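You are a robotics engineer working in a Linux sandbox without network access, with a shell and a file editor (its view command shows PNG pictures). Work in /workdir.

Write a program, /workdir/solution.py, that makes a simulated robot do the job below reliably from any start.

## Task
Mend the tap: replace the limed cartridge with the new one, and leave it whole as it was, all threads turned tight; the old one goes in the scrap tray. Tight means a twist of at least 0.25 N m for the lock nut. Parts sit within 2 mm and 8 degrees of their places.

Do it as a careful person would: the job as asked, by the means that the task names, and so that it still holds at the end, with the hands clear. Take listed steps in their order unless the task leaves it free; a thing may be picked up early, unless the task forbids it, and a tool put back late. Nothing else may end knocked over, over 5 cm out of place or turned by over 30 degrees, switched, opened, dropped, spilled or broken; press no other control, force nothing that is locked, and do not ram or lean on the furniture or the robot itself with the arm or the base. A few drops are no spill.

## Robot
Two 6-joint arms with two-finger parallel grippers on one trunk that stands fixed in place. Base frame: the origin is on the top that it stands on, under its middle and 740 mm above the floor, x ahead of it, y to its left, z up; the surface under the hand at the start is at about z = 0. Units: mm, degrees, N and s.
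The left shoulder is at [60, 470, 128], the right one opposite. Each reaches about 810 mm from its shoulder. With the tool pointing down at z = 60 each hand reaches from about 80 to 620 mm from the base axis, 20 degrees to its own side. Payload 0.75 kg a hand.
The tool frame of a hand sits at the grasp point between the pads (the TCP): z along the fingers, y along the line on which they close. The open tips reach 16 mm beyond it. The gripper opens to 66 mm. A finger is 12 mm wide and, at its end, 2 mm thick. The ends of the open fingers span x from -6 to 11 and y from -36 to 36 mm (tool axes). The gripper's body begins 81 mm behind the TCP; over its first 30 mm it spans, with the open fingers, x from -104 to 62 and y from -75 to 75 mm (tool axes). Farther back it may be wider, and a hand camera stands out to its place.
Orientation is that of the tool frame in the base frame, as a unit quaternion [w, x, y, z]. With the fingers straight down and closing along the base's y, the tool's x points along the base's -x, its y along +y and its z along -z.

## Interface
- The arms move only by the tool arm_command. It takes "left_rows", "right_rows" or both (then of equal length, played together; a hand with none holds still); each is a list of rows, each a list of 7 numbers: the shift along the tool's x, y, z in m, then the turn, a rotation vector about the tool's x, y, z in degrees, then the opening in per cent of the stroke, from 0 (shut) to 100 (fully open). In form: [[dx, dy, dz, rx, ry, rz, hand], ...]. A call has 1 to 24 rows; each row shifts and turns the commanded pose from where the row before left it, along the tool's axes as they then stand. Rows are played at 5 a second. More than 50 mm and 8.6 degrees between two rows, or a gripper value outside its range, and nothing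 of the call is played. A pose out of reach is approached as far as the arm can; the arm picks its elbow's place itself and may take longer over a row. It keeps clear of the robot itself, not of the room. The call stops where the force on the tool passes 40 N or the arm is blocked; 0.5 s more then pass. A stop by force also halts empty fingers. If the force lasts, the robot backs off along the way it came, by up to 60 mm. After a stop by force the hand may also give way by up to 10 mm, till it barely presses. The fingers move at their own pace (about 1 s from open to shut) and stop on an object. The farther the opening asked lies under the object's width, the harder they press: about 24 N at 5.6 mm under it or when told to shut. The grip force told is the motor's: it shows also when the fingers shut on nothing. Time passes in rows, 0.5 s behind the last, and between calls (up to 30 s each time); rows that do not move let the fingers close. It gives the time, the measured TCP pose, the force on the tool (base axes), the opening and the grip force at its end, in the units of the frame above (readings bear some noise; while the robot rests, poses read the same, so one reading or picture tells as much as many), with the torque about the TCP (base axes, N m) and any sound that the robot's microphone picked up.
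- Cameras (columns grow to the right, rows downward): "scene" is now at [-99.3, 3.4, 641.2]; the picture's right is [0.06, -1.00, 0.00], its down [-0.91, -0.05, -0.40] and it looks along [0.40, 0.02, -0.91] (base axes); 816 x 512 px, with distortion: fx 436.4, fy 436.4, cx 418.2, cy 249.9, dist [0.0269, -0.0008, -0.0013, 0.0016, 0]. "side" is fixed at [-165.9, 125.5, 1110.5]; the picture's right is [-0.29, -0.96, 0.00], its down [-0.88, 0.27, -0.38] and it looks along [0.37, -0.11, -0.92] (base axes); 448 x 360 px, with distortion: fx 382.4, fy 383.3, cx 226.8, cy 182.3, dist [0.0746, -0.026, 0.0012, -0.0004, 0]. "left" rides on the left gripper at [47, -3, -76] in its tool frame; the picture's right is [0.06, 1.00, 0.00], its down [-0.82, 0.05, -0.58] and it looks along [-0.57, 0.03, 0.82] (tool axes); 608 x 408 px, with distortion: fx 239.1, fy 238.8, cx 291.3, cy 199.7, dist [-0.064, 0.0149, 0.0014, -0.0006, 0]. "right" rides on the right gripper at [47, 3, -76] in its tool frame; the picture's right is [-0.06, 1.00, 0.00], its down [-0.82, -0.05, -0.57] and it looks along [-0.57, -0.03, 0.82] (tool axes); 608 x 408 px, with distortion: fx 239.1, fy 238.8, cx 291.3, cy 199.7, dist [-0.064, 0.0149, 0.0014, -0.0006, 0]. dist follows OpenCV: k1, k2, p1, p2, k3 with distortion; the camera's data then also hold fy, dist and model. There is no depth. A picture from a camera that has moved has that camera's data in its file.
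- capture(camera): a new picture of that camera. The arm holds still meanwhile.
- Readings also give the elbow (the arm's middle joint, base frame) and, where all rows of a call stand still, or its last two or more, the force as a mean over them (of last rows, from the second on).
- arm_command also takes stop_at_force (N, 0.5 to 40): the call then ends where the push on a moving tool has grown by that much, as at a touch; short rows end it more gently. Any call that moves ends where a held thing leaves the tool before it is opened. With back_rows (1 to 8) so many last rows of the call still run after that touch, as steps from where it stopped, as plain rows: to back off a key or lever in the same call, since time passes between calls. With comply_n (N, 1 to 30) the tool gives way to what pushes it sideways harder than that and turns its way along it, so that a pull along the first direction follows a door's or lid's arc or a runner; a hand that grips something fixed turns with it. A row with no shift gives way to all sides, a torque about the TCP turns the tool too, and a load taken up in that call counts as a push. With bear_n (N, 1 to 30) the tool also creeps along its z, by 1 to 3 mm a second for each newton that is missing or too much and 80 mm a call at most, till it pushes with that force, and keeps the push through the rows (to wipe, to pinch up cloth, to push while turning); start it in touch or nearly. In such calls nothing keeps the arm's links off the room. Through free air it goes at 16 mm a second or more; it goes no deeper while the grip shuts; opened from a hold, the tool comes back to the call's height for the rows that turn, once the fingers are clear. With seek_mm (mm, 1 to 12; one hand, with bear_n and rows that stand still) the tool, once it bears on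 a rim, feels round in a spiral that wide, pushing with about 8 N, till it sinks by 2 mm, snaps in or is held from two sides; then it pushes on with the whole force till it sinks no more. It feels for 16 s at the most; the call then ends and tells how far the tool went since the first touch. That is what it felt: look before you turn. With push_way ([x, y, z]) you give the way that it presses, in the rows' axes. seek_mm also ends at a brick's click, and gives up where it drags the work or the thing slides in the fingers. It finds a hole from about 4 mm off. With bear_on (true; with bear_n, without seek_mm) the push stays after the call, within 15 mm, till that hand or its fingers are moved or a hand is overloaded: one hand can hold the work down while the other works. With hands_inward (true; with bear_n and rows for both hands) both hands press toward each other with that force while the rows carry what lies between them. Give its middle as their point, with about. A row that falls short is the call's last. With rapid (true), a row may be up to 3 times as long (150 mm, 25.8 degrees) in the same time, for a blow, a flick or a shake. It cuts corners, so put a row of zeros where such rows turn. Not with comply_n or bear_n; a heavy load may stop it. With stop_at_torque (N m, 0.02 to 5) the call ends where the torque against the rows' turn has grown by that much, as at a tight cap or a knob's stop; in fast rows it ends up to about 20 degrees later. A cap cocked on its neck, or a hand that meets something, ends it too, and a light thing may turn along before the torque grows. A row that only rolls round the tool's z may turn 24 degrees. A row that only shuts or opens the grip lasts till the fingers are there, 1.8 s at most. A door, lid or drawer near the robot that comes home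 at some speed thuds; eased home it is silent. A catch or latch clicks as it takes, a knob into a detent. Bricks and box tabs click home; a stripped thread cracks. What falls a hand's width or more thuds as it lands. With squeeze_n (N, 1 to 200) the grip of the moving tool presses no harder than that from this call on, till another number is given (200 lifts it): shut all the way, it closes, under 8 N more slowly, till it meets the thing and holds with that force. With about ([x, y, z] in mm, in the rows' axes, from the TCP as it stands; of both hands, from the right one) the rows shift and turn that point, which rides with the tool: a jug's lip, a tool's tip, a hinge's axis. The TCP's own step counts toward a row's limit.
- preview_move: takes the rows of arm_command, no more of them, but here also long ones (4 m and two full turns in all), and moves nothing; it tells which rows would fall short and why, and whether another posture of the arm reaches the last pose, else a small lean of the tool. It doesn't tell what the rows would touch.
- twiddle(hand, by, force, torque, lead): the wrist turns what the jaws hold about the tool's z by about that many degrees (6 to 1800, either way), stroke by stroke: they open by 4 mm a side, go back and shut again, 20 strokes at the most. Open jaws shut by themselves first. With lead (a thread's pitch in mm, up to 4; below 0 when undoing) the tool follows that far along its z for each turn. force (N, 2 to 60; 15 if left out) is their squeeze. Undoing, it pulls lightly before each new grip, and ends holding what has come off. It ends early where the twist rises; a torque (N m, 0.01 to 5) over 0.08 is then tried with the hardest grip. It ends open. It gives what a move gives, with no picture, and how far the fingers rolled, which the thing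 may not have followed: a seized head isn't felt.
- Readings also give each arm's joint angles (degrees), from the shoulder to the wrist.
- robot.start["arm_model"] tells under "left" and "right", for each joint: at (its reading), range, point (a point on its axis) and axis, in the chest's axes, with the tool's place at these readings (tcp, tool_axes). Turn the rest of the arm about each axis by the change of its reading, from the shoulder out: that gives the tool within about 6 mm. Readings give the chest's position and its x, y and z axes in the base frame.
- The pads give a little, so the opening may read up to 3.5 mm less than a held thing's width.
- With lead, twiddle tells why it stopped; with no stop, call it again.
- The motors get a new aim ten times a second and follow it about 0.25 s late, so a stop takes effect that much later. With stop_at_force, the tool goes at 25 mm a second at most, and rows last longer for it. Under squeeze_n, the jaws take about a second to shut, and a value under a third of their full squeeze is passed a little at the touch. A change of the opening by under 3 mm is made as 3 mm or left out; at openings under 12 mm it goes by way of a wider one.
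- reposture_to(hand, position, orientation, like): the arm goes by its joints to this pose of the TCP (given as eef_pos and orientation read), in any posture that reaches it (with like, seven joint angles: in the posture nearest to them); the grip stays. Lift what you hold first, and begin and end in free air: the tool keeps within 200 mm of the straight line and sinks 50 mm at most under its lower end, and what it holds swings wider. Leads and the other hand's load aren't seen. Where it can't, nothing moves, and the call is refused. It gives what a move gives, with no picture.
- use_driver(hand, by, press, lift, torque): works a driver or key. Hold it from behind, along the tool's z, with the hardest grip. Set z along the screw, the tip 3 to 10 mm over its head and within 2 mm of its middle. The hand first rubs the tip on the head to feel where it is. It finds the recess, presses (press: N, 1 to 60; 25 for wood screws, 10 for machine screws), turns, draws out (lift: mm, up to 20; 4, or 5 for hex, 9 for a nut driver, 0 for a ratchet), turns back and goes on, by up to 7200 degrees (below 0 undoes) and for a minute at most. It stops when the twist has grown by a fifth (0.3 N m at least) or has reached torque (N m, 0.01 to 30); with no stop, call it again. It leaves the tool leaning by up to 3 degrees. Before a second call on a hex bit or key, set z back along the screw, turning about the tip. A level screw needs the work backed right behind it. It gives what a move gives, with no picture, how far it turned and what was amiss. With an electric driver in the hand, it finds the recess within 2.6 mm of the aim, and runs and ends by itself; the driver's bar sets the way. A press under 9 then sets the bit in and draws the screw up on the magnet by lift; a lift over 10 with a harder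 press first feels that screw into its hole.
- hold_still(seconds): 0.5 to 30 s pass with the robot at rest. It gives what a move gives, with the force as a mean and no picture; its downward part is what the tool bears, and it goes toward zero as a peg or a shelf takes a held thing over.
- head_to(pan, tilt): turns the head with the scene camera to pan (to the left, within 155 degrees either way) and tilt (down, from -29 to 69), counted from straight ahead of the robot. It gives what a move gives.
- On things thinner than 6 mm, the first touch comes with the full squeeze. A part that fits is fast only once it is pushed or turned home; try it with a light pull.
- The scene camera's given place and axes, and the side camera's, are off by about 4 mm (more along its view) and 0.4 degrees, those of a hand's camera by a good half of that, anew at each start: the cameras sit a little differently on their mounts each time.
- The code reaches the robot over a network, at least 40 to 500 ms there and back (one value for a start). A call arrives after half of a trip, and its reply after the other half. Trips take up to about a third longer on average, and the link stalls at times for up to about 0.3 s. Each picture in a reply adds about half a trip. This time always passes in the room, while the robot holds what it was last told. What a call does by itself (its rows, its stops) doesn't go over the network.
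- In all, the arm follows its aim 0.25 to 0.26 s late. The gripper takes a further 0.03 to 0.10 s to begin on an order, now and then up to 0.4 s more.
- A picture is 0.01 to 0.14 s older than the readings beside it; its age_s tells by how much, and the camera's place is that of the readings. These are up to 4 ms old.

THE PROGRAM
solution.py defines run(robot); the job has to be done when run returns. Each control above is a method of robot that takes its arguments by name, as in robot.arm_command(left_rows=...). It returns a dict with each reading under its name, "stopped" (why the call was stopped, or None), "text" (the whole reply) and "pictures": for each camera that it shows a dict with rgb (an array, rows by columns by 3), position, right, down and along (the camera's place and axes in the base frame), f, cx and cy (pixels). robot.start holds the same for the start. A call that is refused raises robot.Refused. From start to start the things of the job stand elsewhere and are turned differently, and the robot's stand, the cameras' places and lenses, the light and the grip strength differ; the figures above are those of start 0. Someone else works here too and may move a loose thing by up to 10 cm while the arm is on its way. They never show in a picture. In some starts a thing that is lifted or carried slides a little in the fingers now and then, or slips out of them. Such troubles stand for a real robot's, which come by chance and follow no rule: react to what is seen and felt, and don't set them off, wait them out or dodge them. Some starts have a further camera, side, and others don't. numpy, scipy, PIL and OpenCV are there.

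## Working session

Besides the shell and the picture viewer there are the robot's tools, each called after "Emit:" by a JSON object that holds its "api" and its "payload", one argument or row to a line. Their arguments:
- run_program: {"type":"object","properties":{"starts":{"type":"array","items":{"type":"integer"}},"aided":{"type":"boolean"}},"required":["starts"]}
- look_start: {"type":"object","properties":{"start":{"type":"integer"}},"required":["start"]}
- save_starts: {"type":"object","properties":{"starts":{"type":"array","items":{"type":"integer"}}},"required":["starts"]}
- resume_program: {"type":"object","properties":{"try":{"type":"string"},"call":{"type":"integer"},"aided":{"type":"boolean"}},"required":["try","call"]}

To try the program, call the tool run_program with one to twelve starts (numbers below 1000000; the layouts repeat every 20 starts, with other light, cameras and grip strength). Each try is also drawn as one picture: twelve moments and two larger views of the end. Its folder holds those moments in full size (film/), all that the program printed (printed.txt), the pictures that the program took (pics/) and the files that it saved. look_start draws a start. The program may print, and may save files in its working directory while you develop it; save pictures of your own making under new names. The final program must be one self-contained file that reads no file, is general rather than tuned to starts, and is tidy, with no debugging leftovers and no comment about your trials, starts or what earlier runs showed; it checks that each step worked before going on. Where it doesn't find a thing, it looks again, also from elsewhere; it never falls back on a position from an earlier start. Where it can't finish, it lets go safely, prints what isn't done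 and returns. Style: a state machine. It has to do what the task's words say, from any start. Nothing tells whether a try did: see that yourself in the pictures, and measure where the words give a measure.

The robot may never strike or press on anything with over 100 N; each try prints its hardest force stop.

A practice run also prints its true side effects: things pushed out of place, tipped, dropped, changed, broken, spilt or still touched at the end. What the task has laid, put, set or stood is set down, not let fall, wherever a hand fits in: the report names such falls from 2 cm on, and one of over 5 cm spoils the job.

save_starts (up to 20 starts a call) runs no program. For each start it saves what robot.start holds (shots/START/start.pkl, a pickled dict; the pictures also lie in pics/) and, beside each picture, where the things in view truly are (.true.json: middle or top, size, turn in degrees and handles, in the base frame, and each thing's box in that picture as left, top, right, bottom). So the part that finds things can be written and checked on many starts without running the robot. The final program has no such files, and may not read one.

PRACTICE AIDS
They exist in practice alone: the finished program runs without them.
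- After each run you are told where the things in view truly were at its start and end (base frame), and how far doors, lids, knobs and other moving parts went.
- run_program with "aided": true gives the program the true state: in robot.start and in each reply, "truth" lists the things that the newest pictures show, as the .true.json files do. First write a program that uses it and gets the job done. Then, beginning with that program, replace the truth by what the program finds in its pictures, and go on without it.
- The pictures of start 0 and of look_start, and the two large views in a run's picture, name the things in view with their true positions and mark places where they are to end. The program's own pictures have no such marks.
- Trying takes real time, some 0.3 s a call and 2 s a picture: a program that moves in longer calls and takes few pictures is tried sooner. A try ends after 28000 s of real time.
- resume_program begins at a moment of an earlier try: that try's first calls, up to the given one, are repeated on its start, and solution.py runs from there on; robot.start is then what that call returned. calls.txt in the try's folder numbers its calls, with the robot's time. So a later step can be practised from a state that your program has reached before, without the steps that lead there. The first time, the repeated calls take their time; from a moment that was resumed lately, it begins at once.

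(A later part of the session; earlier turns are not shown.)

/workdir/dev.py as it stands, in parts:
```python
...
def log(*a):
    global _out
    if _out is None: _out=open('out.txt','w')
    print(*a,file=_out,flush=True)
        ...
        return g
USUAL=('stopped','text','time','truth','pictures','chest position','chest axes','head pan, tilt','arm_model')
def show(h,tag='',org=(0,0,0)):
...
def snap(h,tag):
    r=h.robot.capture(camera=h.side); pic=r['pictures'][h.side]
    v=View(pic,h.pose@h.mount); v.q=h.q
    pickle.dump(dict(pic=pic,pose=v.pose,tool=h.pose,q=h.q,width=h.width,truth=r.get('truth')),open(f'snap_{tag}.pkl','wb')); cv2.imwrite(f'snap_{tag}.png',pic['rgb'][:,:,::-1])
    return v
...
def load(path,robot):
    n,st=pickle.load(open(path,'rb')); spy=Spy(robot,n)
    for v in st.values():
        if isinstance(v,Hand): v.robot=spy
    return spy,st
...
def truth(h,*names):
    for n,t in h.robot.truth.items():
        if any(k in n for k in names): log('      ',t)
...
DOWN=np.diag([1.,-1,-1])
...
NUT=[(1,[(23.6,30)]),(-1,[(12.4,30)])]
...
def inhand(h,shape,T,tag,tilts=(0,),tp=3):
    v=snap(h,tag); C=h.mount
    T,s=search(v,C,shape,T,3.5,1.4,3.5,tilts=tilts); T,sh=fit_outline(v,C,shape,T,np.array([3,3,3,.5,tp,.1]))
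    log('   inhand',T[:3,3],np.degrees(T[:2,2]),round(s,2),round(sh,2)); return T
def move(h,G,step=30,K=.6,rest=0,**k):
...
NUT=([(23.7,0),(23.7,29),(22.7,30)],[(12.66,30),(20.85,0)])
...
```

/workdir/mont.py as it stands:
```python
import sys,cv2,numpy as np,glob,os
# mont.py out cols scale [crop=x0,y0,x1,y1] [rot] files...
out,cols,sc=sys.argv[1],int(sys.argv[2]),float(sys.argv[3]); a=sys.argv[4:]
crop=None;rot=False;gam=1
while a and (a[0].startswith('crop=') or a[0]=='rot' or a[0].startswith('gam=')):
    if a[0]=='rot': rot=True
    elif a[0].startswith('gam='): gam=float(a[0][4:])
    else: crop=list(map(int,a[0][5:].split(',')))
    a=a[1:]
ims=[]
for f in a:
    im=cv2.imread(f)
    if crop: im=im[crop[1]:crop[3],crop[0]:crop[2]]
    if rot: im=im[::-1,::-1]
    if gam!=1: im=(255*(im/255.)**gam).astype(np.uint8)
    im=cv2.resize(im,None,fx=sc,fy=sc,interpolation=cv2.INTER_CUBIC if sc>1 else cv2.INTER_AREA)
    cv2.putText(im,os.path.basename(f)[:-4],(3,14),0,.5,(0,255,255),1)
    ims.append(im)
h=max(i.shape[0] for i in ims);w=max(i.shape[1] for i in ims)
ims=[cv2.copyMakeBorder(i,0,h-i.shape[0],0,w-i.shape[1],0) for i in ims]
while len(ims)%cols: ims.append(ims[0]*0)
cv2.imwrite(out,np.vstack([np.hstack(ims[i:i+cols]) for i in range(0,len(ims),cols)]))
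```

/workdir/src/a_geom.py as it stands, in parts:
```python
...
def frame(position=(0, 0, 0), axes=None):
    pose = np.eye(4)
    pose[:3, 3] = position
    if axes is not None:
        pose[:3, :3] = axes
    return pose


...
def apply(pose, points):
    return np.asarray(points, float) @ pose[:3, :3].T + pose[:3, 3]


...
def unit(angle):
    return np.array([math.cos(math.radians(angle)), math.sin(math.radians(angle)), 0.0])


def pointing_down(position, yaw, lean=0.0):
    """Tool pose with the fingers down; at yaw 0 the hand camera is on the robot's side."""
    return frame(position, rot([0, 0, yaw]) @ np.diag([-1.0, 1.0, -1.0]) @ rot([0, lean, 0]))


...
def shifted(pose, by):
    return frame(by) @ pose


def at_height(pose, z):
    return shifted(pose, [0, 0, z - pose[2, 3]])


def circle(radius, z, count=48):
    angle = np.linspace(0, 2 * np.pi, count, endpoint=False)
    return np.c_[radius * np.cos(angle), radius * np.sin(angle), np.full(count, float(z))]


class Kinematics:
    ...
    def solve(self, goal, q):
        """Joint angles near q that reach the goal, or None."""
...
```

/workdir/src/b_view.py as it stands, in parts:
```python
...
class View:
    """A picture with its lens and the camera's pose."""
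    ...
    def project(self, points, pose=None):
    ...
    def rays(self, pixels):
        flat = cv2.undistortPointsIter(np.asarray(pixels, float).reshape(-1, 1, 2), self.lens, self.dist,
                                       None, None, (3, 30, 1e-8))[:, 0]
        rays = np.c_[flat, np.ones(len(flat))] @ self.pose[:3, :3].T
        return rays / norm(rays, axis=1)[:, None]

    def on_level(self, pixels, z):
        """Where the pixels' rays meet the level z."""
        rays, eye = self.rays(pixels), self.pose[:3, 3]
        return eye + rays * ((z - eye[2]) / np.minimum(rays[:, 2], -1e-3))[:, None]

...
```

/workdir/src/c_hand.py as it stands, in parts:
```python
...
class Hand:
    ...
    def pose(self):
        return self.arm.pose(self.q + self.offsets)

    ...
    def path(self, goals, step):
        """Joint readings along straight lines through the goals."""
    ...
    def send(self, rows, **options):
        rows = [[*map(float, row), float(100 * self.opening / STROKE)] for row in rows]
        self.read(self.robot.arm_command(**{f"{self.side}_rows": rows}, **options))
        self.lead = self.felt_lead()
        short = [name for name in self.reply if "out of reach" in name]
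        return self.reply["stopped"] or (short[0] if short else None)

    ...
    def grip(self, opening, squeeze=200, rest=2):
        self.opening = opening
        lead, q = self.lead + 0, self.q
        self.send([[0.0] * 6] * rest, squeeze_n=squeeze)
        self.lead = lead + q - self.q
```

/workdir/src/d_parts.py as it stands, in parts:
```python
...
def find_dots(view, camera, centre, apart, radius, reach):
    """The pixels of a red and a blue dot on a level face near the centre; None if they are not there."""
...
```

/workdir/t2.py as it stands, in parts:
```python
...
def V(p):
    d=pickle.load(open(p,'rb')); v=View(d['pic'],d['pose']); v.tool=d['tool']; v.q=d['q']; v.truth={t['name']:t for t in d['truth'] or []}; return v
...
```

```bash
cd /workdir && cat runs/025_start12/out.txt | cut -c1-130,200-290
```

```text
   inhand [-1.26 -0.58 24.98] [0.98 0.21] 0.75 0.85
  at 107 [ -0.08  -1.6  105.88] [ 0.1 -1.2  0.7] 
[378] bear (0, 0) p=[  2.4  -1.2 127.6] tilt=[-0.2 -0.1] yaw=-179.9 F=[ 1. -1.  1.] Mz=0.0 w=46.5 g=32.6  
    [  0.82  -0.58 102.58] 1.0
       {'name': 'lock nut', 'centre': [239.0, 120.0, 117.0], 'size': [48.0, 48.0, 30.0], 'yaw': -56.0, 'tilt': 1, 'foot_top_z': [1
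[380] seek p=[  1.3  -0.5 108.2] tilt=[ 0.1 -0.4] yaw=-179.8 F=[-2.  2. -1.] Mz=0.04 w=46.5 g=32.8 stopped in row 2 (left hand): i is now the measured one {'the left tool went since the first touch': [-1.5, 1.1, -7.1], 's
    [-0.16 -0.03 83.2 ] 10.899999999999977
       {'name': 'lock nut', 'centre': [238.0, 120.0, 97.0], 'size': [48.0, 48.0, 30.0], 'yaw': -56.0, 'tilt': 0, 'foot_top_z': [82
   inhand [-0.9  -0.72 25.41] [0.52 0.75] 0.75 0.82
  at 107 [  1.91   0.51 106.11] [-1.8  0.5  0.6] 
[387] bear (1.5, 0) p=[  3.4  -0.8 128.1] tilt=[-0.2  0.3] yaw=179.6 F=[-0.  0.  2.] Mz=0.07 w=46.5 g=33.0  
    [  2.2    0.15 102.71] 1.0
       {'name': 'lock nut', 'centre': [240.0, 120.0, 116.0], 'size': [48.0, 48.0, 30.0], 'yaw': -56.0, 'tilt': 1, 'foot_top_z': [1
[389] seek p=[  0.9  -0.6 108.7] tilt=[0.7 0.1] yaw=179.3 F=[-1.  2. -2.] Mz=0.02 w=46.5 g=32.9 stopped in row 2 (left hand): it s now the measured one {'the left tool went since the first touch': [-3.0, 0.4, -6.9], 'stop
    [ 0.09  0.26 83.32] 10.5
       {'name': 'lock nut', 'centre': [238.0, 120.0, 97.0], 'size': [48.0, 48.0, 30.0], 'yaw': -57.0, 'tilt': 0, 'foot_top_z': [82
   inhand [-0.68 -0.57 26.67] [0.96 0.14] 0.74 0.86
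  at 107 [  1.     1.11 106.23] [ 0.9 -1.   1.5] 
[396] bear (0, 1.5) p=[  1.5   0.6 128.9] tilt=[0.  0.1] yaw=-180.0 F=[ 1. -1.  1.] Mz=-0.08 w=46.5 g=33.2  
    [  0.63   1.29 102.2 ] 1.0
       {'name': 'lock nut', 'centre': [239.0, 121.0, 116.0], 'size': [48.0, 48.0, 30.0], 'yaw': -56.0, 'tilt': 1, 'foot_top_z': [1
[398] seek p=[  2.9   0.6 114.8] tilt=[-0.1 -1.1] yaw=178.9 F=[-4. -3.  2.] Mz=0.08 w=46.5 g=33.0  {'the left tool went since the 
    [ 1.94  0.71 88.14] 19.299999999999955
       {'name': 'lock nut', 'centre': [240.0, 121.0, 103.0], 'size': [48.0, 48.0, 30.0], 'yaw': -57.0, 'tilt': 7, 'foot_top_z': [8
[400] seek p=[  2.4  -0.6 114.3] tilt=[-0.9  0.4] yaw=178.4 F=[-7.  2.  9.] Mz=-0.05 w=46.5 g=32.8  {'the left tool went since the
    [ 1.13  0.27 87.63] 36.799999999999955
       {'name': 'lock nut', 'centre': [239.0, 120.0, 102.0], 'size': [48.0, 48.0, 30.0], 'yaw': -58.0, 'tilt': 6, 'foot_top_z': [8
   inhand [-2.47 -0.43 26.02] [ 5.71 -0.22] 0.63 0.84
  at 107 [ -1.59  -1.24 107.38] [-0.4  0.1  2. ] 
[407] bear (-1.5, 0) p=[  1.2  -0.9 129.8] tilt=[-0.2 -0.3] yaw=179.9 F=[-1. -0.  1.] Mz=0.09 w=46.5 g=33.4  
    [ -1.54  -0.54 103.75] 1.0
       {'name': 'lock nut', 'centre': [238.0, 120.0, 118.0], 'size': [48.0, 48.0, 30.0], 'yaw': -56.0, 'tilt': 6, 'foot_top_z': [1
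[409] seek p=[  3.1   0.6 114.8] tilt=[-0.5 -1.2] yaw=179.3 F=[ 0. -1.  0.] Mz=0.01 w=46.5 g=32.3 stopped in row 2 (left hand): itis now the measured one {'the left tool went since the first touch': [1.2, 1.9, -3.2], 'sto
    [ 0.22  0.57 88.78] 13.399999999999977
       {'name': 'lock nut', 'centre': [240.0, 121.0, 103.0], 'size': [48.0, 48.0, 30.0], 'yaw': -57.0, 'tilt': 5, 'foot_top_z': [8
[411] seek p=[  3.5   0.3 114.7] tilt=[ 0.  -1.6] yaw=179.8 F=[ 4. -2.  5.] Mz=-0.11 w=46.5 g=32.6  {'the left tool went since the
    [ 0.83  0.05 88.72] 30.899999999999977
       {'name': 'lock nut', 'centre': [240.0, 121.0, 103.0], 'size': [48.0, 48.0, 30.0], 'yaw': -57.0, 'tilt': 7, 'foot_top_z': [8
   inhand [-1.81 -0.42 26.64] [ 4.37 -0.2 ] 0.74 0.87
  at 107 [ -0.63  -1.22 105.05] [ 3.3 -5.4 -0.7] 
[418] bear (0, -1.5) p=[  1.   -1.4 129.2] tilt=[ 0.1 -0. ] yaw=179.6 F=[ 2. -4.  0.] Mz=-0.11 w=46.5 g=32.9  
    [ -0.93  -0.88 102.53] 1.0
       {'name': 'lock nut', 'centre': [238.0, 119.0, 116.0], 'size': [48.0, 48.0, 30.0], 'yaw': -57.0, 'tilt': 4, 'foot_top_z': [9
[420] seek p=[  2.1  -0.7 114.8] tilt=[ 1.2 -0.3] yaw=-177.7 F=[ 8. -2.  3.] Mz=-0.07 w=46.5 g=32.8  {'the left tool went since th
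    [ 0.65 -0.46 88.16] 19.899999999999977
       {'name': 'lock nut', 'centre': [239.0, 120.0, 103.0], 'size': [48.0, 48.0, 30.0], 'yaw': -54.0, 'tilt': 6, 'foot_top_z': [8
[422] seek p=[  2.8   1.1 114.4] tilt=[ 0.9 -2. ] yaw=-177.4 F=[-1. -2.  2.] Mz=-0.1 w=46.5 g=32.4  {'the left tool went since the
    [ 1.22  0.54 87.77] 37.200000000000045
       {'name': 'lock nut', 'centre': [240.0, 121.0, 103.0], 'size': [48.0, 48.0, 30.0], 'yaw': -54.0, 'tilt': 8, 'foot_top_z': [8
   inhand [-3.59 -0.58 25.48] [8.72 0.17] 0.64 0.82
  at 107 [  3.07   0.27 105.56] [ 1.3  0.5 -0.2] 
[429] bear (2.5, 0) p=[  6.   -0.8 127.3] tilt=[-0.1  0.4] yaw=179.7 F=[ 1. -0.  2.] Mz=0.05 w=46.5 g=33.1  
    [  2.16  -0.01 101.88] 1.0
       {'name': 'lock nut', 'centre': [242.0, 120.0, 116.0], 'size': [48.0, 48.0, 30.0], 'yaw': -57.0, 'tilt': 8, 'foot_top_z': [9
[431] seek p=[  7.2  -0.8 114.3] tilt=[-0.8  0.5] yaw=177.8 F=[-8.  7.  7.] Mz=0.01 w=46.5 g=32.6  {'the left tool went since the 
    [ 3.05  0.16 88.88] 19.200000000000045
       {'name': 'lock nut', 'centre': [243.0, 120.0, 103.0], 'size': [48.0, 48.0, 30.0], 'yaw': -59.0, 'tilt': 10, 'foot_top_z': [
[433] seek p=[  3.7  -0.7 114. ] tilt=[-0.2  0.2] yaw=178.1 F=[-5.  8.  8.] Mz=0.08 w=46.5 g=33.2  {'the left tool went since the 
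    [-0.16  0.2  88.57] 36.10000000000002
       {'name': 'lock nut', 'centre': [240.0, 120.0, 103.0], 'size': [48.0, 48.0, 30.0], 'yaw': -59.0, 'tilt': 9, 'foot_top_z': [8
   inhand [-3.58 -0.54 25.29] [8.91 0.17] 0.74 0.8
  at 107 [ -2.03   2.54 107.27] [-0.4 -0.3  0.8] 
[440] bear (-2, 2) p=[  2.1   2.  128.5] tilt=[-0.  -0.2] yaw=179.9 F=[ 0. -1.  1.] Mz=0.04 w=46.5 g=32.8  
    [ -1.66   2.56 103.2 ] 1.0
       {'name': 'lock nut', 'centre': [239.0, 123.0, 117.0], 'size': [48.0, 48.0, 30.0], 'yaw': -57.0, 'tilt': 8, 'foot_top_z': [9
[442] seek p=[  2.   -0.9 113.5] tilt=[-0.7  0.6] yaw=179.6 F=[-1.  0. -0.] Mz=0.02 w=46.5 g=33.0 stopped in row 2 (left hand): itis now the measured one {'the left tool went since the first touch': [-0.6, -2.3, -5.1], 's
    [-2.13 -0.02 88.26] 14.700000000000045
       {'name': 'lock nut', 'centre': [239.0, 120.0, 102.0], 'size': [48.0, 48.0, 30.0], 'yaw': -57.0, 'tilt': 4, 'foot_top_z': [8
[444] seek p=[  2.1  -1.4 109.4] tilt=[-0.7  1.6] yaw=179.3 F=[ 0.  0. -1.] Mz=0.05 w=46.5 g=32.8 stopped in row 2 (left hand): itis now the measured one {'the left tool went since the first touch': [-0.1, -0.4, -4.1], 's
    [-2.02 -0.06 84.16] 22.299999999999955
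       {'name': 'lock nut', 'centre': [239.0, 120.0, 98.0], 'size': [48.0, 48.0, 30.0], 'yaw': -57.0, 'tilt': 4, 'foot_top_z': [81
```

```bash
cd /workdir && cat > solution.py <<'E'
import sys; sys.path.insert(0,'/workdir')
from dev import *
def tr(h,n):
    snap(h,'t'); t=[t for k,t in h.robot.truth.items() if n in k][0]; return t['centre'],t['tilt']
def run(robot):
    spy,st=load('/workdir/runs/018_start12/ck_nutover.pkl',robot); h,tap=st['h'],st['tap']; o=tap[:3,3]
    P=lambda x,y,z,yaw,lean=0: tap@pointing_down([x,y,z],yaw,lean)
    ax=np.array([238.3,121.5,0])
    def lower(mid,zs,d):
        for z in zs:
            g=P(0,0,0,-180); G=shifted(g,ax+[*d,z]-apply(g,mid))
            s=move(h,G,step=5)
        log('  at',z,apply(h.pose,mid)-ax,h.force,'STOP' if s else '')
    T=frame([-1,0,25],DOWN)
    for i,d in enumerate([(0,0),(1.2,0),(0,1.2),(-1.2,0),(0,-1.2),(2,0),(-1.5,1.5),(0,-2)]):
        T=inhand(h,NUT,T,'dh1',tp=2); mid=apply(T,[0,0,0])
        lower(mid,(112,104,98,94,92),d)
        h.send([[0]*6]*6,bear_n=2); log('   bear',d,apply(h.pose,mid)-ax,h.force,tr(h,'nut'))
        h.grip(60,rest=2); c,t=tr(h,'nut'); log('   open',c,t)
        for yaw in (-90,-180,-90,-180):
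            if c[2]<99: break
            G=shifted(P(0,0,0,yaw),ax-o+[0,0,114]); move(h,G); move(h,G); h.grip(0,rest=2); p=h.position-ax; h.grip(60,rest=2); c,t=tr(h,'nut'); log('   regrip',yaw,p,c,t)
        G=shifted(P(0,0,0,-180),ax-o+[0,0,c[2]+10]); move(h,G); move(h,G); h.grip(0,rest=2)
        move(h,at_height(h.pose,150),step=8)
E
```

```text
(no output)
```

Emit:
{"api": "resume_program", "payload": {
  "try": "018_start12",
  "call": 373,
  "aided": true
}}

```text
start 12: the program ran to its end; ended at 742 s after 197 calls; force stops 0; side effects: mx nut is still touched; picture: runs/026_start12/film.png
truly, at the start (base frame, mm): cartridge middle [82.0, 215.0, 40.0], turned 89.0 degrees; dome cover middle [238.0, 120.0, 95.0], turned -90.0 degrees; tap lever middle [204.0, 120.0, 132.0], turned -90.0 degrees; scrap tray top [168.0, -110.0, 4.0], turned -97.0 degrees; toilet roll middle [418.0, -500.0, 49.0], turned -11.0 degrees; leaflet middle [507.0, 131.0, 133.0], turned -102.0 degrees; airer arm middle [498.0, -220.0, 6.0], turned 6.0 degrees
truly, at the end (base frame, mm): cartridge middle [238.0, 120.0, 93.0], turned -91.0 degrees; pressure ring middle [238.0, 120.0, 100.0], turned -89.0 degrees; dome cover middle [299.0, 329.0, 19.0], turned -89.0 degrees; tap lever middle [265.0, 250.0, 17.0], turned -91.0 degrees; lock nut middle [238.0, 121.0, 137.0], turned -57.0 degrees; limed cartridge middle [258.0, 11.0, 40.0], turned -89.0 degrees; scrap tray top [168.0, -110.0, 4.0], turned -97.0 degrees; leaflet middle [507.0, 131.0, 133.0], turned -102.0 degrees; scrap tray middle [168.0, -110.0, 15.0], turned -97.0 degrees; toilet roll middle [418.0, -500.0, 49.0], turned -11.0 degrees; airer arm middle [498.0, -220.0, 6.0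], turned 6.0 degrees
```

```bash
cd /workdir && cat runs/026_start12/out.txt | cut -c1-150
```

```text
   inhand [-1.26 -0.58 24.98] [0.98 0.21] 0.75 0.85
  at 92 [ 1.85  0.7  91.06] [ 0.3 -1.1  0.3] 
   bear (0, 0) [ 1.74  0.68 90.  ] [ 1.2 -0.4  5.1] ([240.0, 121.0, 104.0], 1)
   open [241.0, 121.0, 103.0] 13
   regrip -90 [ -0.     0.05 115.51] [238.0, 121.0, 103.0] 7
   regrip -180 [  0.49   0.67 113.16] [238.0, 120.0, 97.0] 0
   inhand [ 0.89 -0.62 22.04] [0.34 0.57] 0.74 0.87
  at 92 [ 1.2  -0.67 91.07] [ 0.  -0.9  0.9] 
   bear (1.2, 0) [ 0.94 -0.07 90.21] [ 0.1 -0.4  3.5] ([239.0, 120.0, 104.0], 0)
   open [239.0, 120.0, 103.0] 7
   regrip -90 [  0.8    3.2  113.46] [238.0, 120.0, 97.0] 0
   inhand [-0.2  -0.59 24.39] [0.56 0.53] 0.73 0.81
  at 92 [ 0.16  1.26 91.31] [ 0.6 -0.1  1.3] 
   bear (0, 1.2) [ 0.58  0.61 90.05] [ 1.2 -0.7  3.6] ([239.0, 121.0, 104.0], 0)
   open [239.0, 121.0, 103.0] 6
   regrip -90 [  0.87   2.21 113.22] [238.0, 122.0, 103.0] 7
   regrip -180 [  0.71   0.77 113.9 ] [239.0, 121.0, 103.0] 6
   regrip -90 [  0.5    0.33 113.19] [238.0, 121.0, 103.0] 6
   regrip -180 [ -0.08   0.44 112.96] [238.0, 121.0, 102.0] 4
   inhand [-1.51  0.02 24.74] [ 1.4  -1.65] 0.72 0.86
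  at 92 [-1.1   0.   91.47] [-0.2 -0.8  1.4] 
   bear (-1.2, 0) [-0.97 -0.04 90.41] [-1.  -1.2  4. ] ([238.0, 121.0, 105.0], 2)
   open [238.0, 120.0, 97.0] 0
   inhand [ 0.6  -0.51 23.82] [0.13 0.17] 0.71 0.8
  at 92 [-0.52 -1.63 91.26] [-1.1 -1.1  2.1] 
   bear (0, -1.2) [ 0.07 -1.5  90.41] [-0.7 -0.7  0.9] ([238.0, 119.0, 104.0], 0)
   open [238.0, 118.0, 103.0] 7
   regrip -90 [  0.32  -1.35 115.97] [238.0, 118.0, 103.0] 9
   regrip -180 [ -0.47  -0.23 113.92] [238.0, 120.0, 97.0] 0
   inhand [-0.75 -0.68 21.64] [0.7  0.79] 0.73 0.82
  at 92 [ 1.07 -0.77 91.61] [ 0.4 -0.6  1.4] 
   bear (2, 0) [ 1.13 -0.48 90.04] [ 0.6 -0.6  4.1] ([239.0, 119.0, 104.0], 0)
   open [240.0, 119.0, 103.0] 10
   regrip -90 [  1.66  -0.92 115.34] [239.0, 119.0, 103.0] 6
   regrip -180 [ -0.61  -0.53 113.12] [238.0, 120.0, 97.0] 0
   inhand [-0.8  -0.65 22.86] [0.48 0.52] 0.74 0.85
  at 92 [-1.3   1.88 91.43] [ 0.4 -0.8  0.4] 
   bear (-1.5, 1.5) [-1.23  2.08 90.16] [0.8 0.9 5.1] ([237.0, 122.0, 104.0], 0)
   open [237.0, 123.0, 103.0] 12
   regrip -90 [ -0.39  -0.52 113.5 ] [237.0, 123.0, 103.0] 12
   regrip -180 [ -0.07  -0.1  114.08] [237.0, 121.0, 103.0] 6
   regrip -90 [ -0.34  -0.86 113.68] [237.0, 120.0, 102.0] 4
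   regrip -180 [  1.33  -0.7  114.27] [238.0, 120.0, 97.0] 0
   inhand [ 0.56 -0.51 25.44] [0.47 0.13] 0.73 0.85
  at 92 [ 0.8  -1.32 92.08] [ 1.1 -1.2  0.3] 
   bear (0, -2) [ 0.88 -1.91 90.34] [ 0.2 -0.6  5.7] ([239.0, 118.0, 104.0], 0)
   open [239.0, 118.0, 103.0] 10
   regrip -90 [  0.79   1.01 114.67] [238.0, 118.0, 103.0] 7
   regrip -180 [ -0.24  -0.63 113.37] [238.0, 120.0, 97.0] 0
```

```bash
cd /workdir && cat > t10.py <<'E'
from dev import *
import json
ims=[]
for s in range(20):
    st=pickle.load(open(f'shots/{s}/start.pkl','rb')); v=View(st['pictures']['scene'])
    T={}
    for f in glob.glob(f'shots/{s}/pics/*.true.json'):
        for t in json.load(open(f))['things']: T[t['name']]=t
    tap=T['dome cover']['centre']; L=T['leaflet']; c=T['cartridge']; tr=T['scrap tray']
    n=unit(L['yaw']+90); foot=np.array(L['centre'])-n*96.5
    print(s,'tap',tap[:2],'cart',np.subtract(c['centre'],tap)[:2],c['yaw'],'tray',tr.get('top',tr.get('centre'))[:2],tr['yaw'],'leaf',np.subtract(L['centre'],tap)[:2],L['yaw'],'d_tap %.0f d_cart %.0f'%((foot-tap)@n,(foot-c['centre'])@n),st['head pan, tilt'],[k for k in T if k not in('dome cover','leaflet','cartridge','scrap tray','tap lever','toilet roll','airer arm')],np.round(st['left_eef_pos']),np.round(st['right_eef_pos']))
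    x,y=np.meshgrid(np.arange(620,-60,-2.5),np.arange(620,-380,-2.5),indexing='ij')
    px=v.project(np.stack([x,y,0*x],-1)).astype(np.float32)
    im=cv2.remap(np.clip(v.rgb,0,255).astype(np.uint8),px,None,cv2.INTER_LINEAR)[:,:,::-1].copy(); cv2.putText(im,str(s),(3,14),0,.5,(0,255,255),1); ims.append(im)
cv2.imwrite('v/m.png',np.vstack([np.hstack(ims[i:i+5]) for i in range(0,20,5)]))
E
python3 t10.py
```

```text
0 tap [238.0, 170.0] cart [36. 87.] 58.0 tray [226.0, -127.0] -107.0 leaf [247.  49.] -103.0 d_tap 133 d_cart 118 [3.2, 66.2] [] [266. 387. 300.] [ 300. -470.  324.]
1 tap [238.0, 120.0] cart [ 38. 135.] -128.0 tray [247.0, -105.0] -116.0 leaf [231.  12.] -85.0 d_tap 135 d_cart 85 [2.5, 67.0] [] [388. 434. 299.] [ 300. -470.  324.]
2 tap [388.0, 70.0] cart [-118.   46.] -53.0 tray [255.0, -80.0] -121.0 leaf [247. -56.] -91.0 d_tap 151 d_cart 270 [3.2, 58.6] [] [304. 182. 299.] [282. -57. 297.]
3 tap [338.0, 120.0] cart [-139.   35.] 49.0 tray [249.0, -147.0] -61.0 leaf [226. -52.] -98.0 d_tap 135 d_cart 277 [-7.8, 60.4] [] [320. 270. 299.] [ 300. -470.  324.]
4 tap [338.0, 20.0] cart [ 76. 107.] 58.0 tray [236.0, -158.0] -121.0 leaf [268. -18.] -101.0 d_tap 170 d_cart 116 [-6.8, 59.7] [] [312. 168. 298.] [ 267. -107.  297.]
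5 tap [238.0, 170.0] cart [-93.  48.] 123.0 tray [151.0, -110.0] -93.0 leaf [230.  16.] -97.0 d_tap 130 d_cart 228 [25.8, 68.8] [] [348. 386. 299.] [ 300. -470.  324.]
6 tap [188.0, 70.0] cart [-94. 126.] -95.0 tray [91.0, -208.0] -79.0 leaf [236. -71.] -81.0 d_tap 125 d_cart 199 [-9.9, 68.8] [] [277. 221. 331.] [ 300. -470.  324.]
7 tap [288.0, 120.0] cart [-93. 152.] -146.0 tray [219.0, -97.0] -109.0 leaf [235.   4.] -98.0 d_tap 136 d_cart 249 [31.2, 56.3] [] [310. 281. 299.] [ 300. -470.  324.]
8 tap [188.0, 70.0] cart [105.  93.] 29.0 tray [21.0, -180.0] -129.0 leaf [255.  32.] -90.0 d_tap 158 d_cart 54 [-22.8, 68.8] [] [278. 220. 299.] [281. -60. 297.]
9 tap [238.0, 170.0] cart [102. -54.] 75.0 tray [231.0, -19.0] -109.0 leaf [291. -54.] -87.0 d_tap 191 d_cart 92 [-17.4, 61.7] [] [272. 382. 300.] [ 300. -470.  324.]
10 tap [338.0, 170.0] cart [-98. -27.] 48.0 tray [167.0, -73.0] -87.0 leaf [229. -64.] -86.0 d_tap 127 d_cart 227 [-11.3, 57.1] [] [339. 400. 328.] [ 300. -470.  324.]
11 tap [338.0, 20.0] cart [ 6. 85.] -157.0 tray [277.0, -183.0] -122.0 leaf [207. -16.] -72.0 d_tap 95 d_cart 63 [-13.4, 57.8] [] [259. 130. 298.] [ 268. -108.  298.]
12 tap [238.0, 120.0] cart [-156.   95.] 89.0 tray [168.0, -110.0] -97.0 leaf [269.  11.] -102.0 d_tap 164 d_cart 337 [-6.8, 64.2] [] [298. 354. 300.] [ 300. -470.  324.]
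13 tap [338.0, 120.0] cart [-117.  154.] -34.0 tray [172.0, -59.0] -84.0 leaf [213. -47.] -93.0 d_tap 119 d_cart 244 [35.8, 61.3] [] [316. 315. 321.] [ 300. -470.  324.]
14 tap [338.0, 170.0] cart [  62. -121.] -55.0 tray [207.0, -9.0] -116.0 leaf [251.  63.] -97.0 d_tap 145 d_cart 69 [16.7, 53.3] [] [347. 331. 299.] [ 300. -470.  324.]
15 tap [238.0, 20.0] cart [-49.  85.] 149.0 tray [206.0, -158.0] -127.0 leaf [239. 101.] -104.0 d_tap 111 d_cart 179 [0.0, 63.3] [] [262. 123. 298.] [ 270. -103.  298.]
16 tap [288.0, 20.0] cart [ 15. 142.] 114.0 tray [208.0, -261.0] -78.0 leaf [232. -56.] -111.0 d_tap 140 d_cart 177 [-4.9, 60.1] [] [258. 131. 299.] [272. -97. 297.]
17 tap [288.0, 170.0] cart [-81. 210.] -162.0 tray [194.0, -15.0] -96.0 leaf [212.  51.] -93.0 d_tap 113 d_cart 204 [5.0, 60.3] [] [315. 332. 300.] [ 300. -470.  324.]
18 tap [288.0, 220.0] cart [ 24. 139.] -54.0 tray [284.0, -93.0] -127.0 leaf [257.  64.] -75.0 d_tap 168 d_cart 109 [10.4, 51.2] [] [264. 408. 300.] [ 300. -470.  324.]
19 tap [288.0, 20.0] cart [-72.  89.] -117.0 tray [174.0, -204.0] -102.0 leaf [283.  96.] -86.0 d_tap 193 d_cart 258 [-10.6, 64.1] [] [273.  94. 298.] [ 261. -124.  298.]
```

View /workdir/v/m.png

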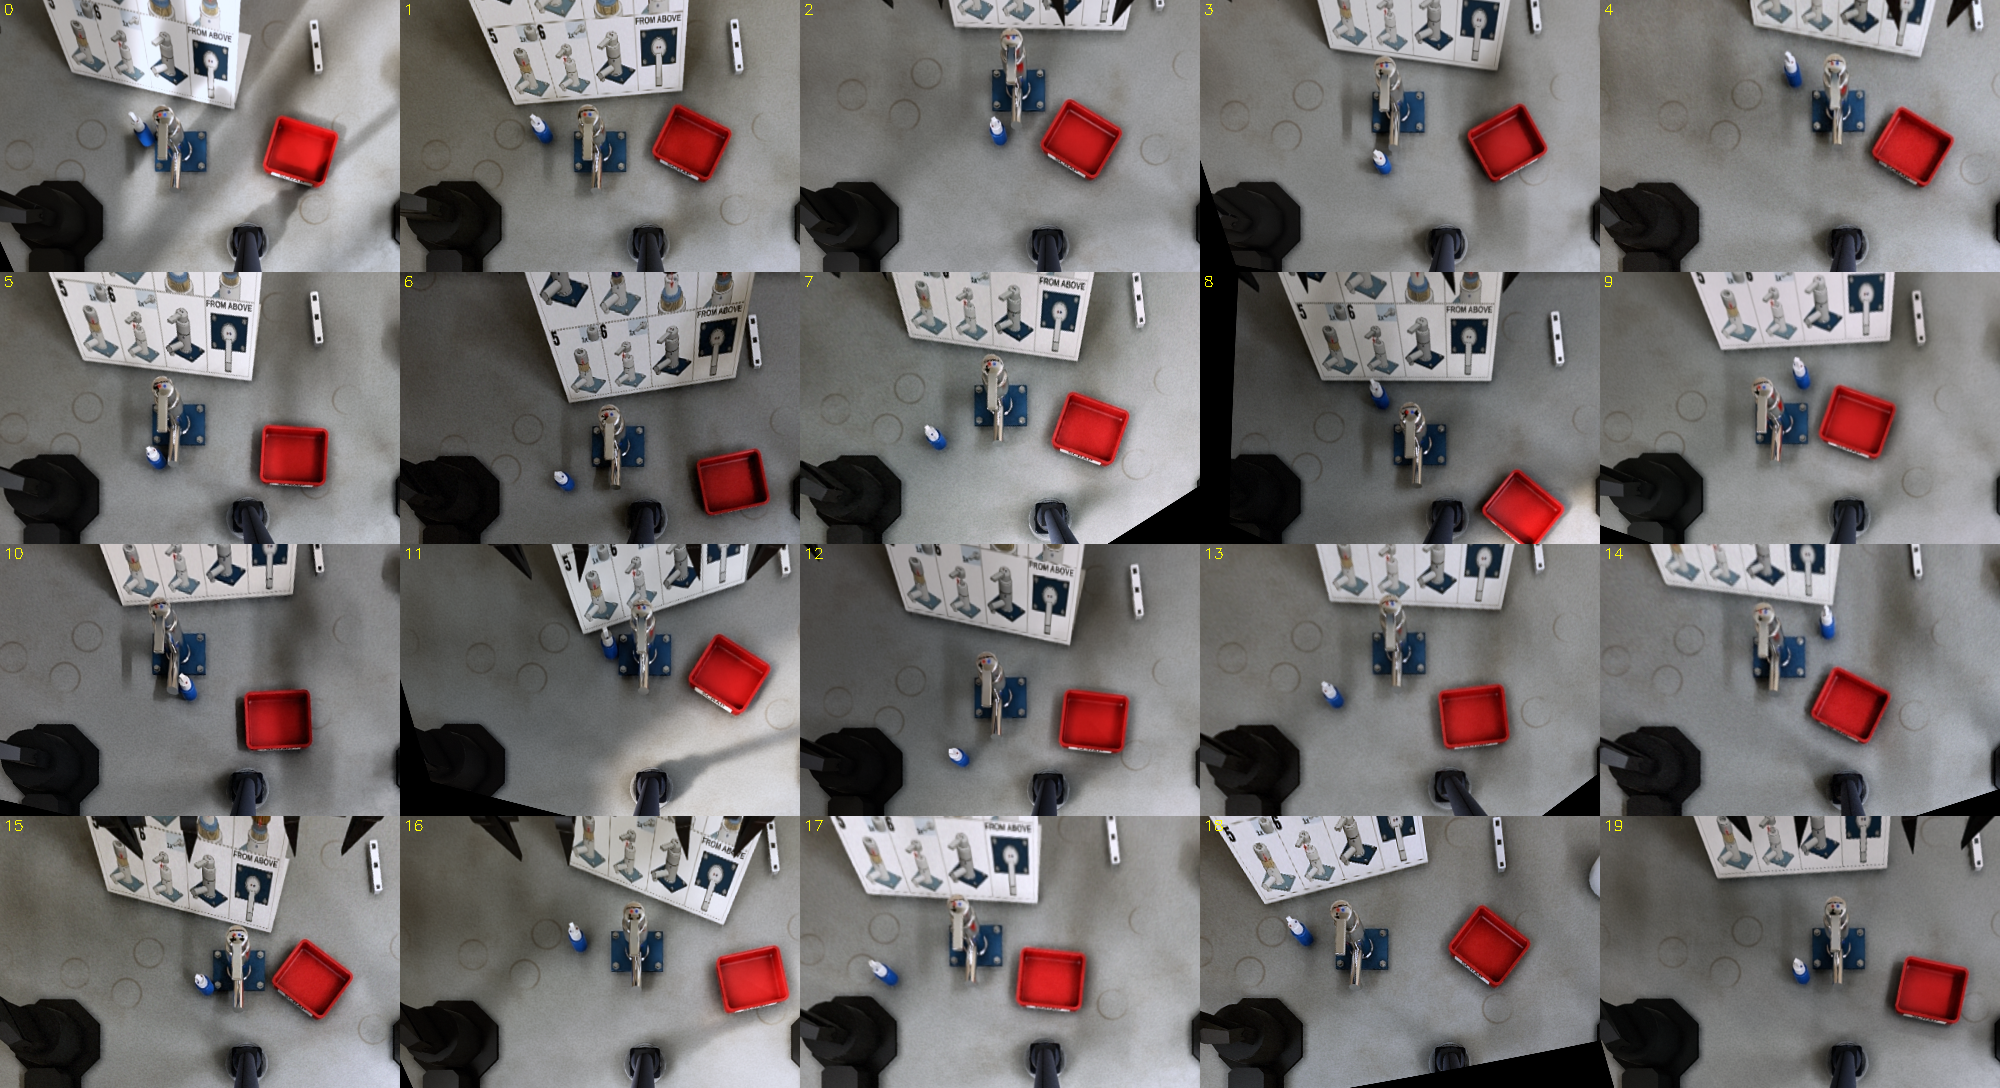

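```bash
cd /workdir && python3 mont.py v/m.png 3 1 gam=.5 runs/005_start12/snap_cal*.png && python3 mont.py v/m2.png 1 2 gam=.35 runs/024_start12/snap_lo.png; ls runs/024_start12/film runs/005_start12
```

```text
runs/005_start12:
calls.txt
ck_cal.pkl
ck_leverup.pkl
film
film.png
out.txt
pics
printed.txt
snap_c-120.pkl
snap_c-120.png
snap_c-180.pkl
snap_c-180.png
snap_c-90.pkl
snap_c-90.png
snap_cal0.pkl
snap_cal0.png
snap_cal1.pkl
snap_cal1.png
snap_cal2.pkl
snap_cal2.png
snap_cal3.pkl
snap_cal3.png
snap_cal4.pkl
snap_cal4.png
snap_cal5.pkl
snap_cal5.png
snap_lever_open.pkl
snap_lever_open.png
snap_lever_shut.pkl
snap_lever_shut.png
snap_lever_up.pkl
snap_lever_up.png
solution.py

runs/024_start12/film:
00_695s.png
01_695s.png
02_732s.png
03_732s.png
04_732s.png
05_732s.png
06_778s.png
07_778s.png
08_778s.png
09_778s.png
10_787s.png
11_787s.png
```

View /workdir/v/m.png

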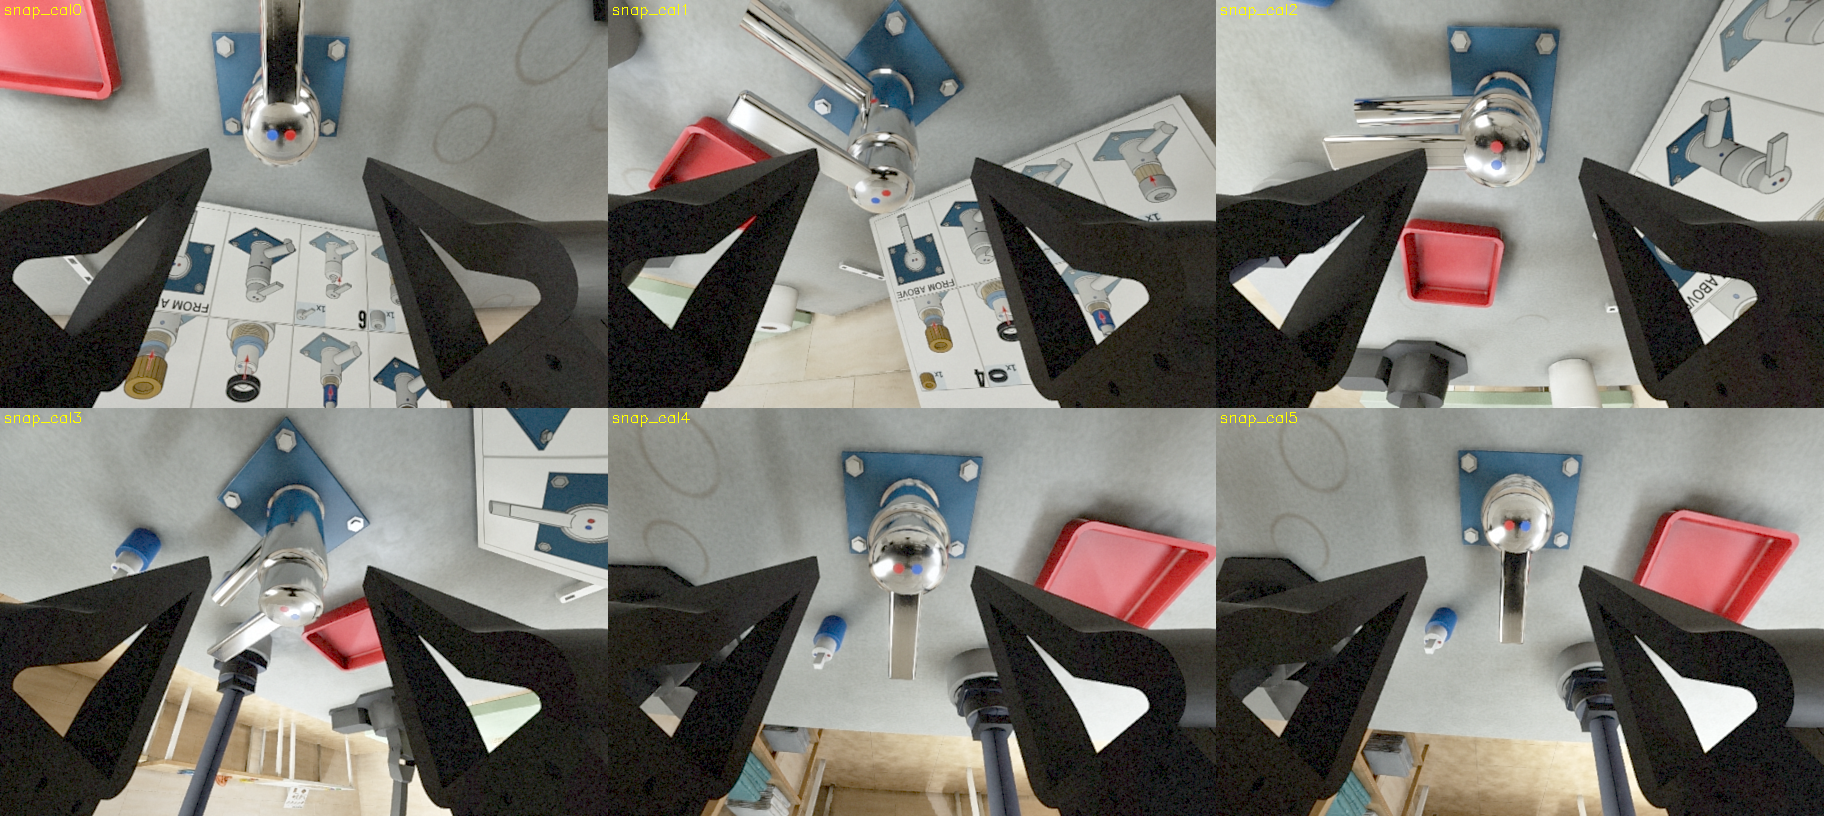

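View /workdir/v/m2.png

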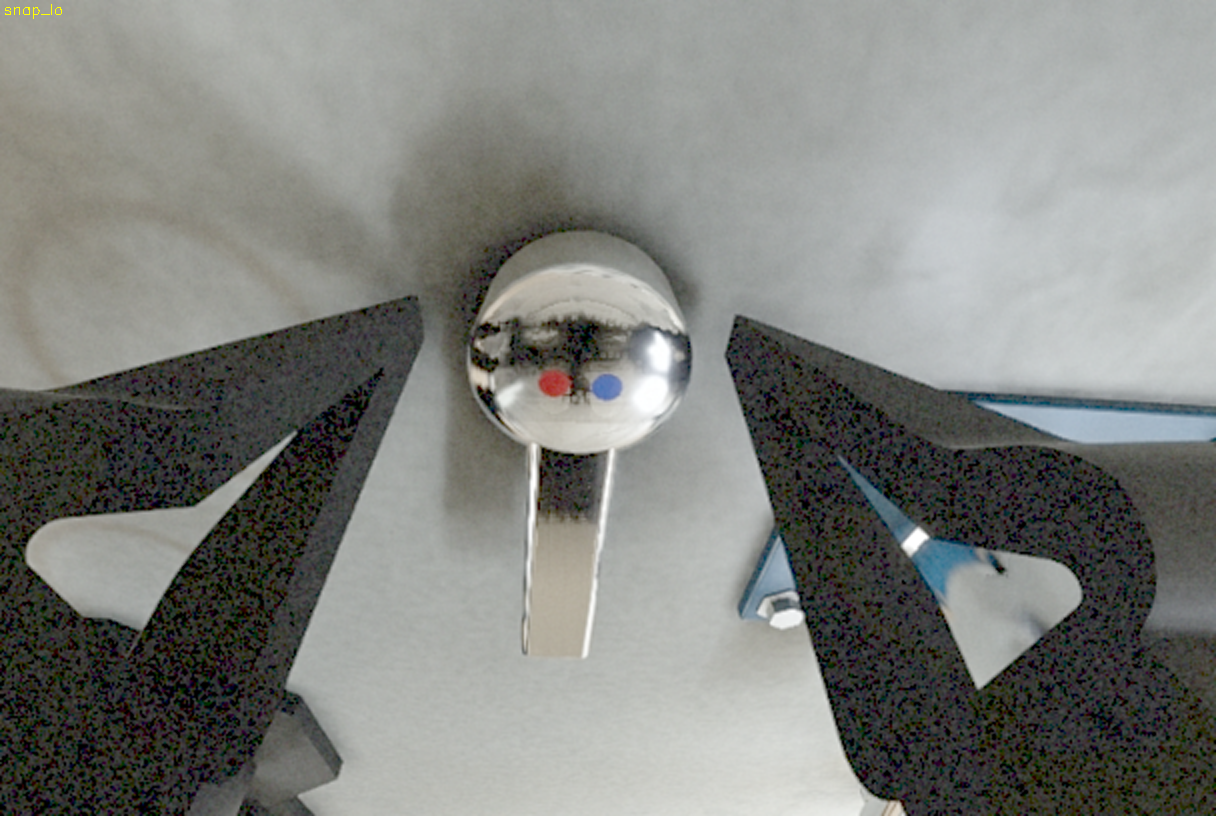

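```bash
cd /workdir && cat > t11.py <<'E'
from t2 import *
v=V('runs/024_start12/snap_lo.pkl'); C=inv(v.tool)@v.pose
def hit(px,axis,val,v=v,Ti=None):
    Ti=inv(v.tool) if Ti is None else Ti
    r=v.rays(np.array(px,float))@Ti[:3,:3].T; e=apply(Ti,v.pose[:3,3]); return e+r*((val-e[axis])/r[:,axis])[:,None]
print(hit(np.array([(416,297),(424,338),(360,505),(290,685),(245,785),(250,340),(50,390)])/2,1,-33))
print(hit(np.array([(736,316),(727,355),(775,525),(830,700),(860,785),(850,355),(940,390)])/2,1,33))
def tri(obs):
    A=np.zeros((3,3));b=np.zeros(3)
    for v,p in obs:
        r=v.rays([p])[0]; M=np.eye(3)-np.outer(r,r); A+=M; b+=M@v.pose[:3,3]
    return np.linalg.solve(A,b)
n,st=pickle.load(open('runs/005_start12/ck_cal.pkl','rb')); h=st['h']; tap=st['tap']
vs=[V(f'runs/005_start12/snap_cal{i}.pkl') for i in range(6)]
for v in vs: v.pose=h.arm.pose(v.q+h.offsets)@h.mount
Ti=inv(tap)
print('spout',hit([(746-608,8),(770-608,25),(866-608,97)],1,0,vs[1],Ti),hit([(1355-1216,99),(1355-1216,124),(1460-1216,97),(1460-1216,123)],1,0,vs[2],Ti))
print('tip',apply(Ti,tri([(vs[1],(746-608,8)),(vs[2],(1355-1216,111)),(vs[3],(218,598-408))])))
print('lever',apply(Ti,tri([(vs[1],(738-608,108)),(vs[3],(212,652-408)),(vs[4],(903-608,678-408))])))
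print('leaf',tri([(vs[1],(872-608,215)),(vs[3],(479,549-408))]), )
for v in vs:
    p=find_dots(v,v.pose,apply(tap,[0,0,141]),10,2.2,8); print(None if p is None else apply(Ti,v.on_level(p,141)).ravel())
d=[find_dots(v,v.pose,apply(tap,[0,0,141]),10,2.2,8) for v in vs]
for k in (0,1): print(apply(Ti,tri([(v,p[k]) for v,p in zip(vs,d)])))
# leaflet lean: its side edge in scene picture of start 12
st=pickle.load(open('shots/12/start.pkl','rb')); s=View(st['pictures']['scene'])
n=unit(-12); t=unit(-102); foot=np.array([507,131,0])-96.5*n
im=np.clip(s.rgb,0,255).astype(np.uint8)[:,:,::-1].copy()
for side in (-1,1):
  for k,c in ((.35,(0,0,255)),(.5,(0,255,0)),(.65,(255,0,0))):
    for z in (0,100,200,265):
        p=s.project(foot+side*210*t+n*k*z+UP*z); cv2.circle(im,tuple(np.round(p).astype(int)),1,c,-1)
cv2.imwrite('v/m.png',cv2.resize(im[:300,150:500],None,fx=2.5,fy=2.5))
E
python3 t11.py
```

```text
[[  8.27 -33.     9.99]
 [ -1.76 -33.    11.36]
 [ -9.5  -33.   -29.27]
 [-13.33 -33.   -54.5 ]
 [-13.47 -33.   -64.43]
 [ 24.79 -33.   -39.2 ]
 [ 31.01 -33.   -57.15]]
[[  7.16  33.    11.95]
 [ -1.92  33.    11.29]
 [-10.51  33.   -28.94]
 [-13.8   33.   -54.22]
 [-14.13  33.   -63.04]
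 [ 21.32  33.   -29.14]
 [ 26.09  33.   -43.93]]
spout [[-117.37    0.     61.95]
 [-103.37    0.     58.04]
 [ -22.02    0.     41.64]] [[-155.34    0.     -2.67]
 [-100.66    0.     94.63]
 [ -47.23    0.    -21.25]
 [ -28.06    0.     88.48]]
tip [-118.06    1.18   60.41]
lever [-88.37  -0.35 143.32]
leaf [365.39 -44.34   6.22]
[  1.54   3.08 141.     1.6   -6.89 141.  ]
[  1.16   0.58 141.     1.05  -9.52 141.  ]
[  0.7    3.15 141.    -0.02  -7.66 141.  ]
[ -1.82   3.83 141.    -1.74  -7.45 141.  ]
[ -1.11   3.3  141.    -1.03  -6.39 141.  ]
[ -0.4    2.87 141.    -0.64  -6.62 141.  ]
[  0.02   3.31 142.83]
[ -0.07  -6.62 143.19]
```

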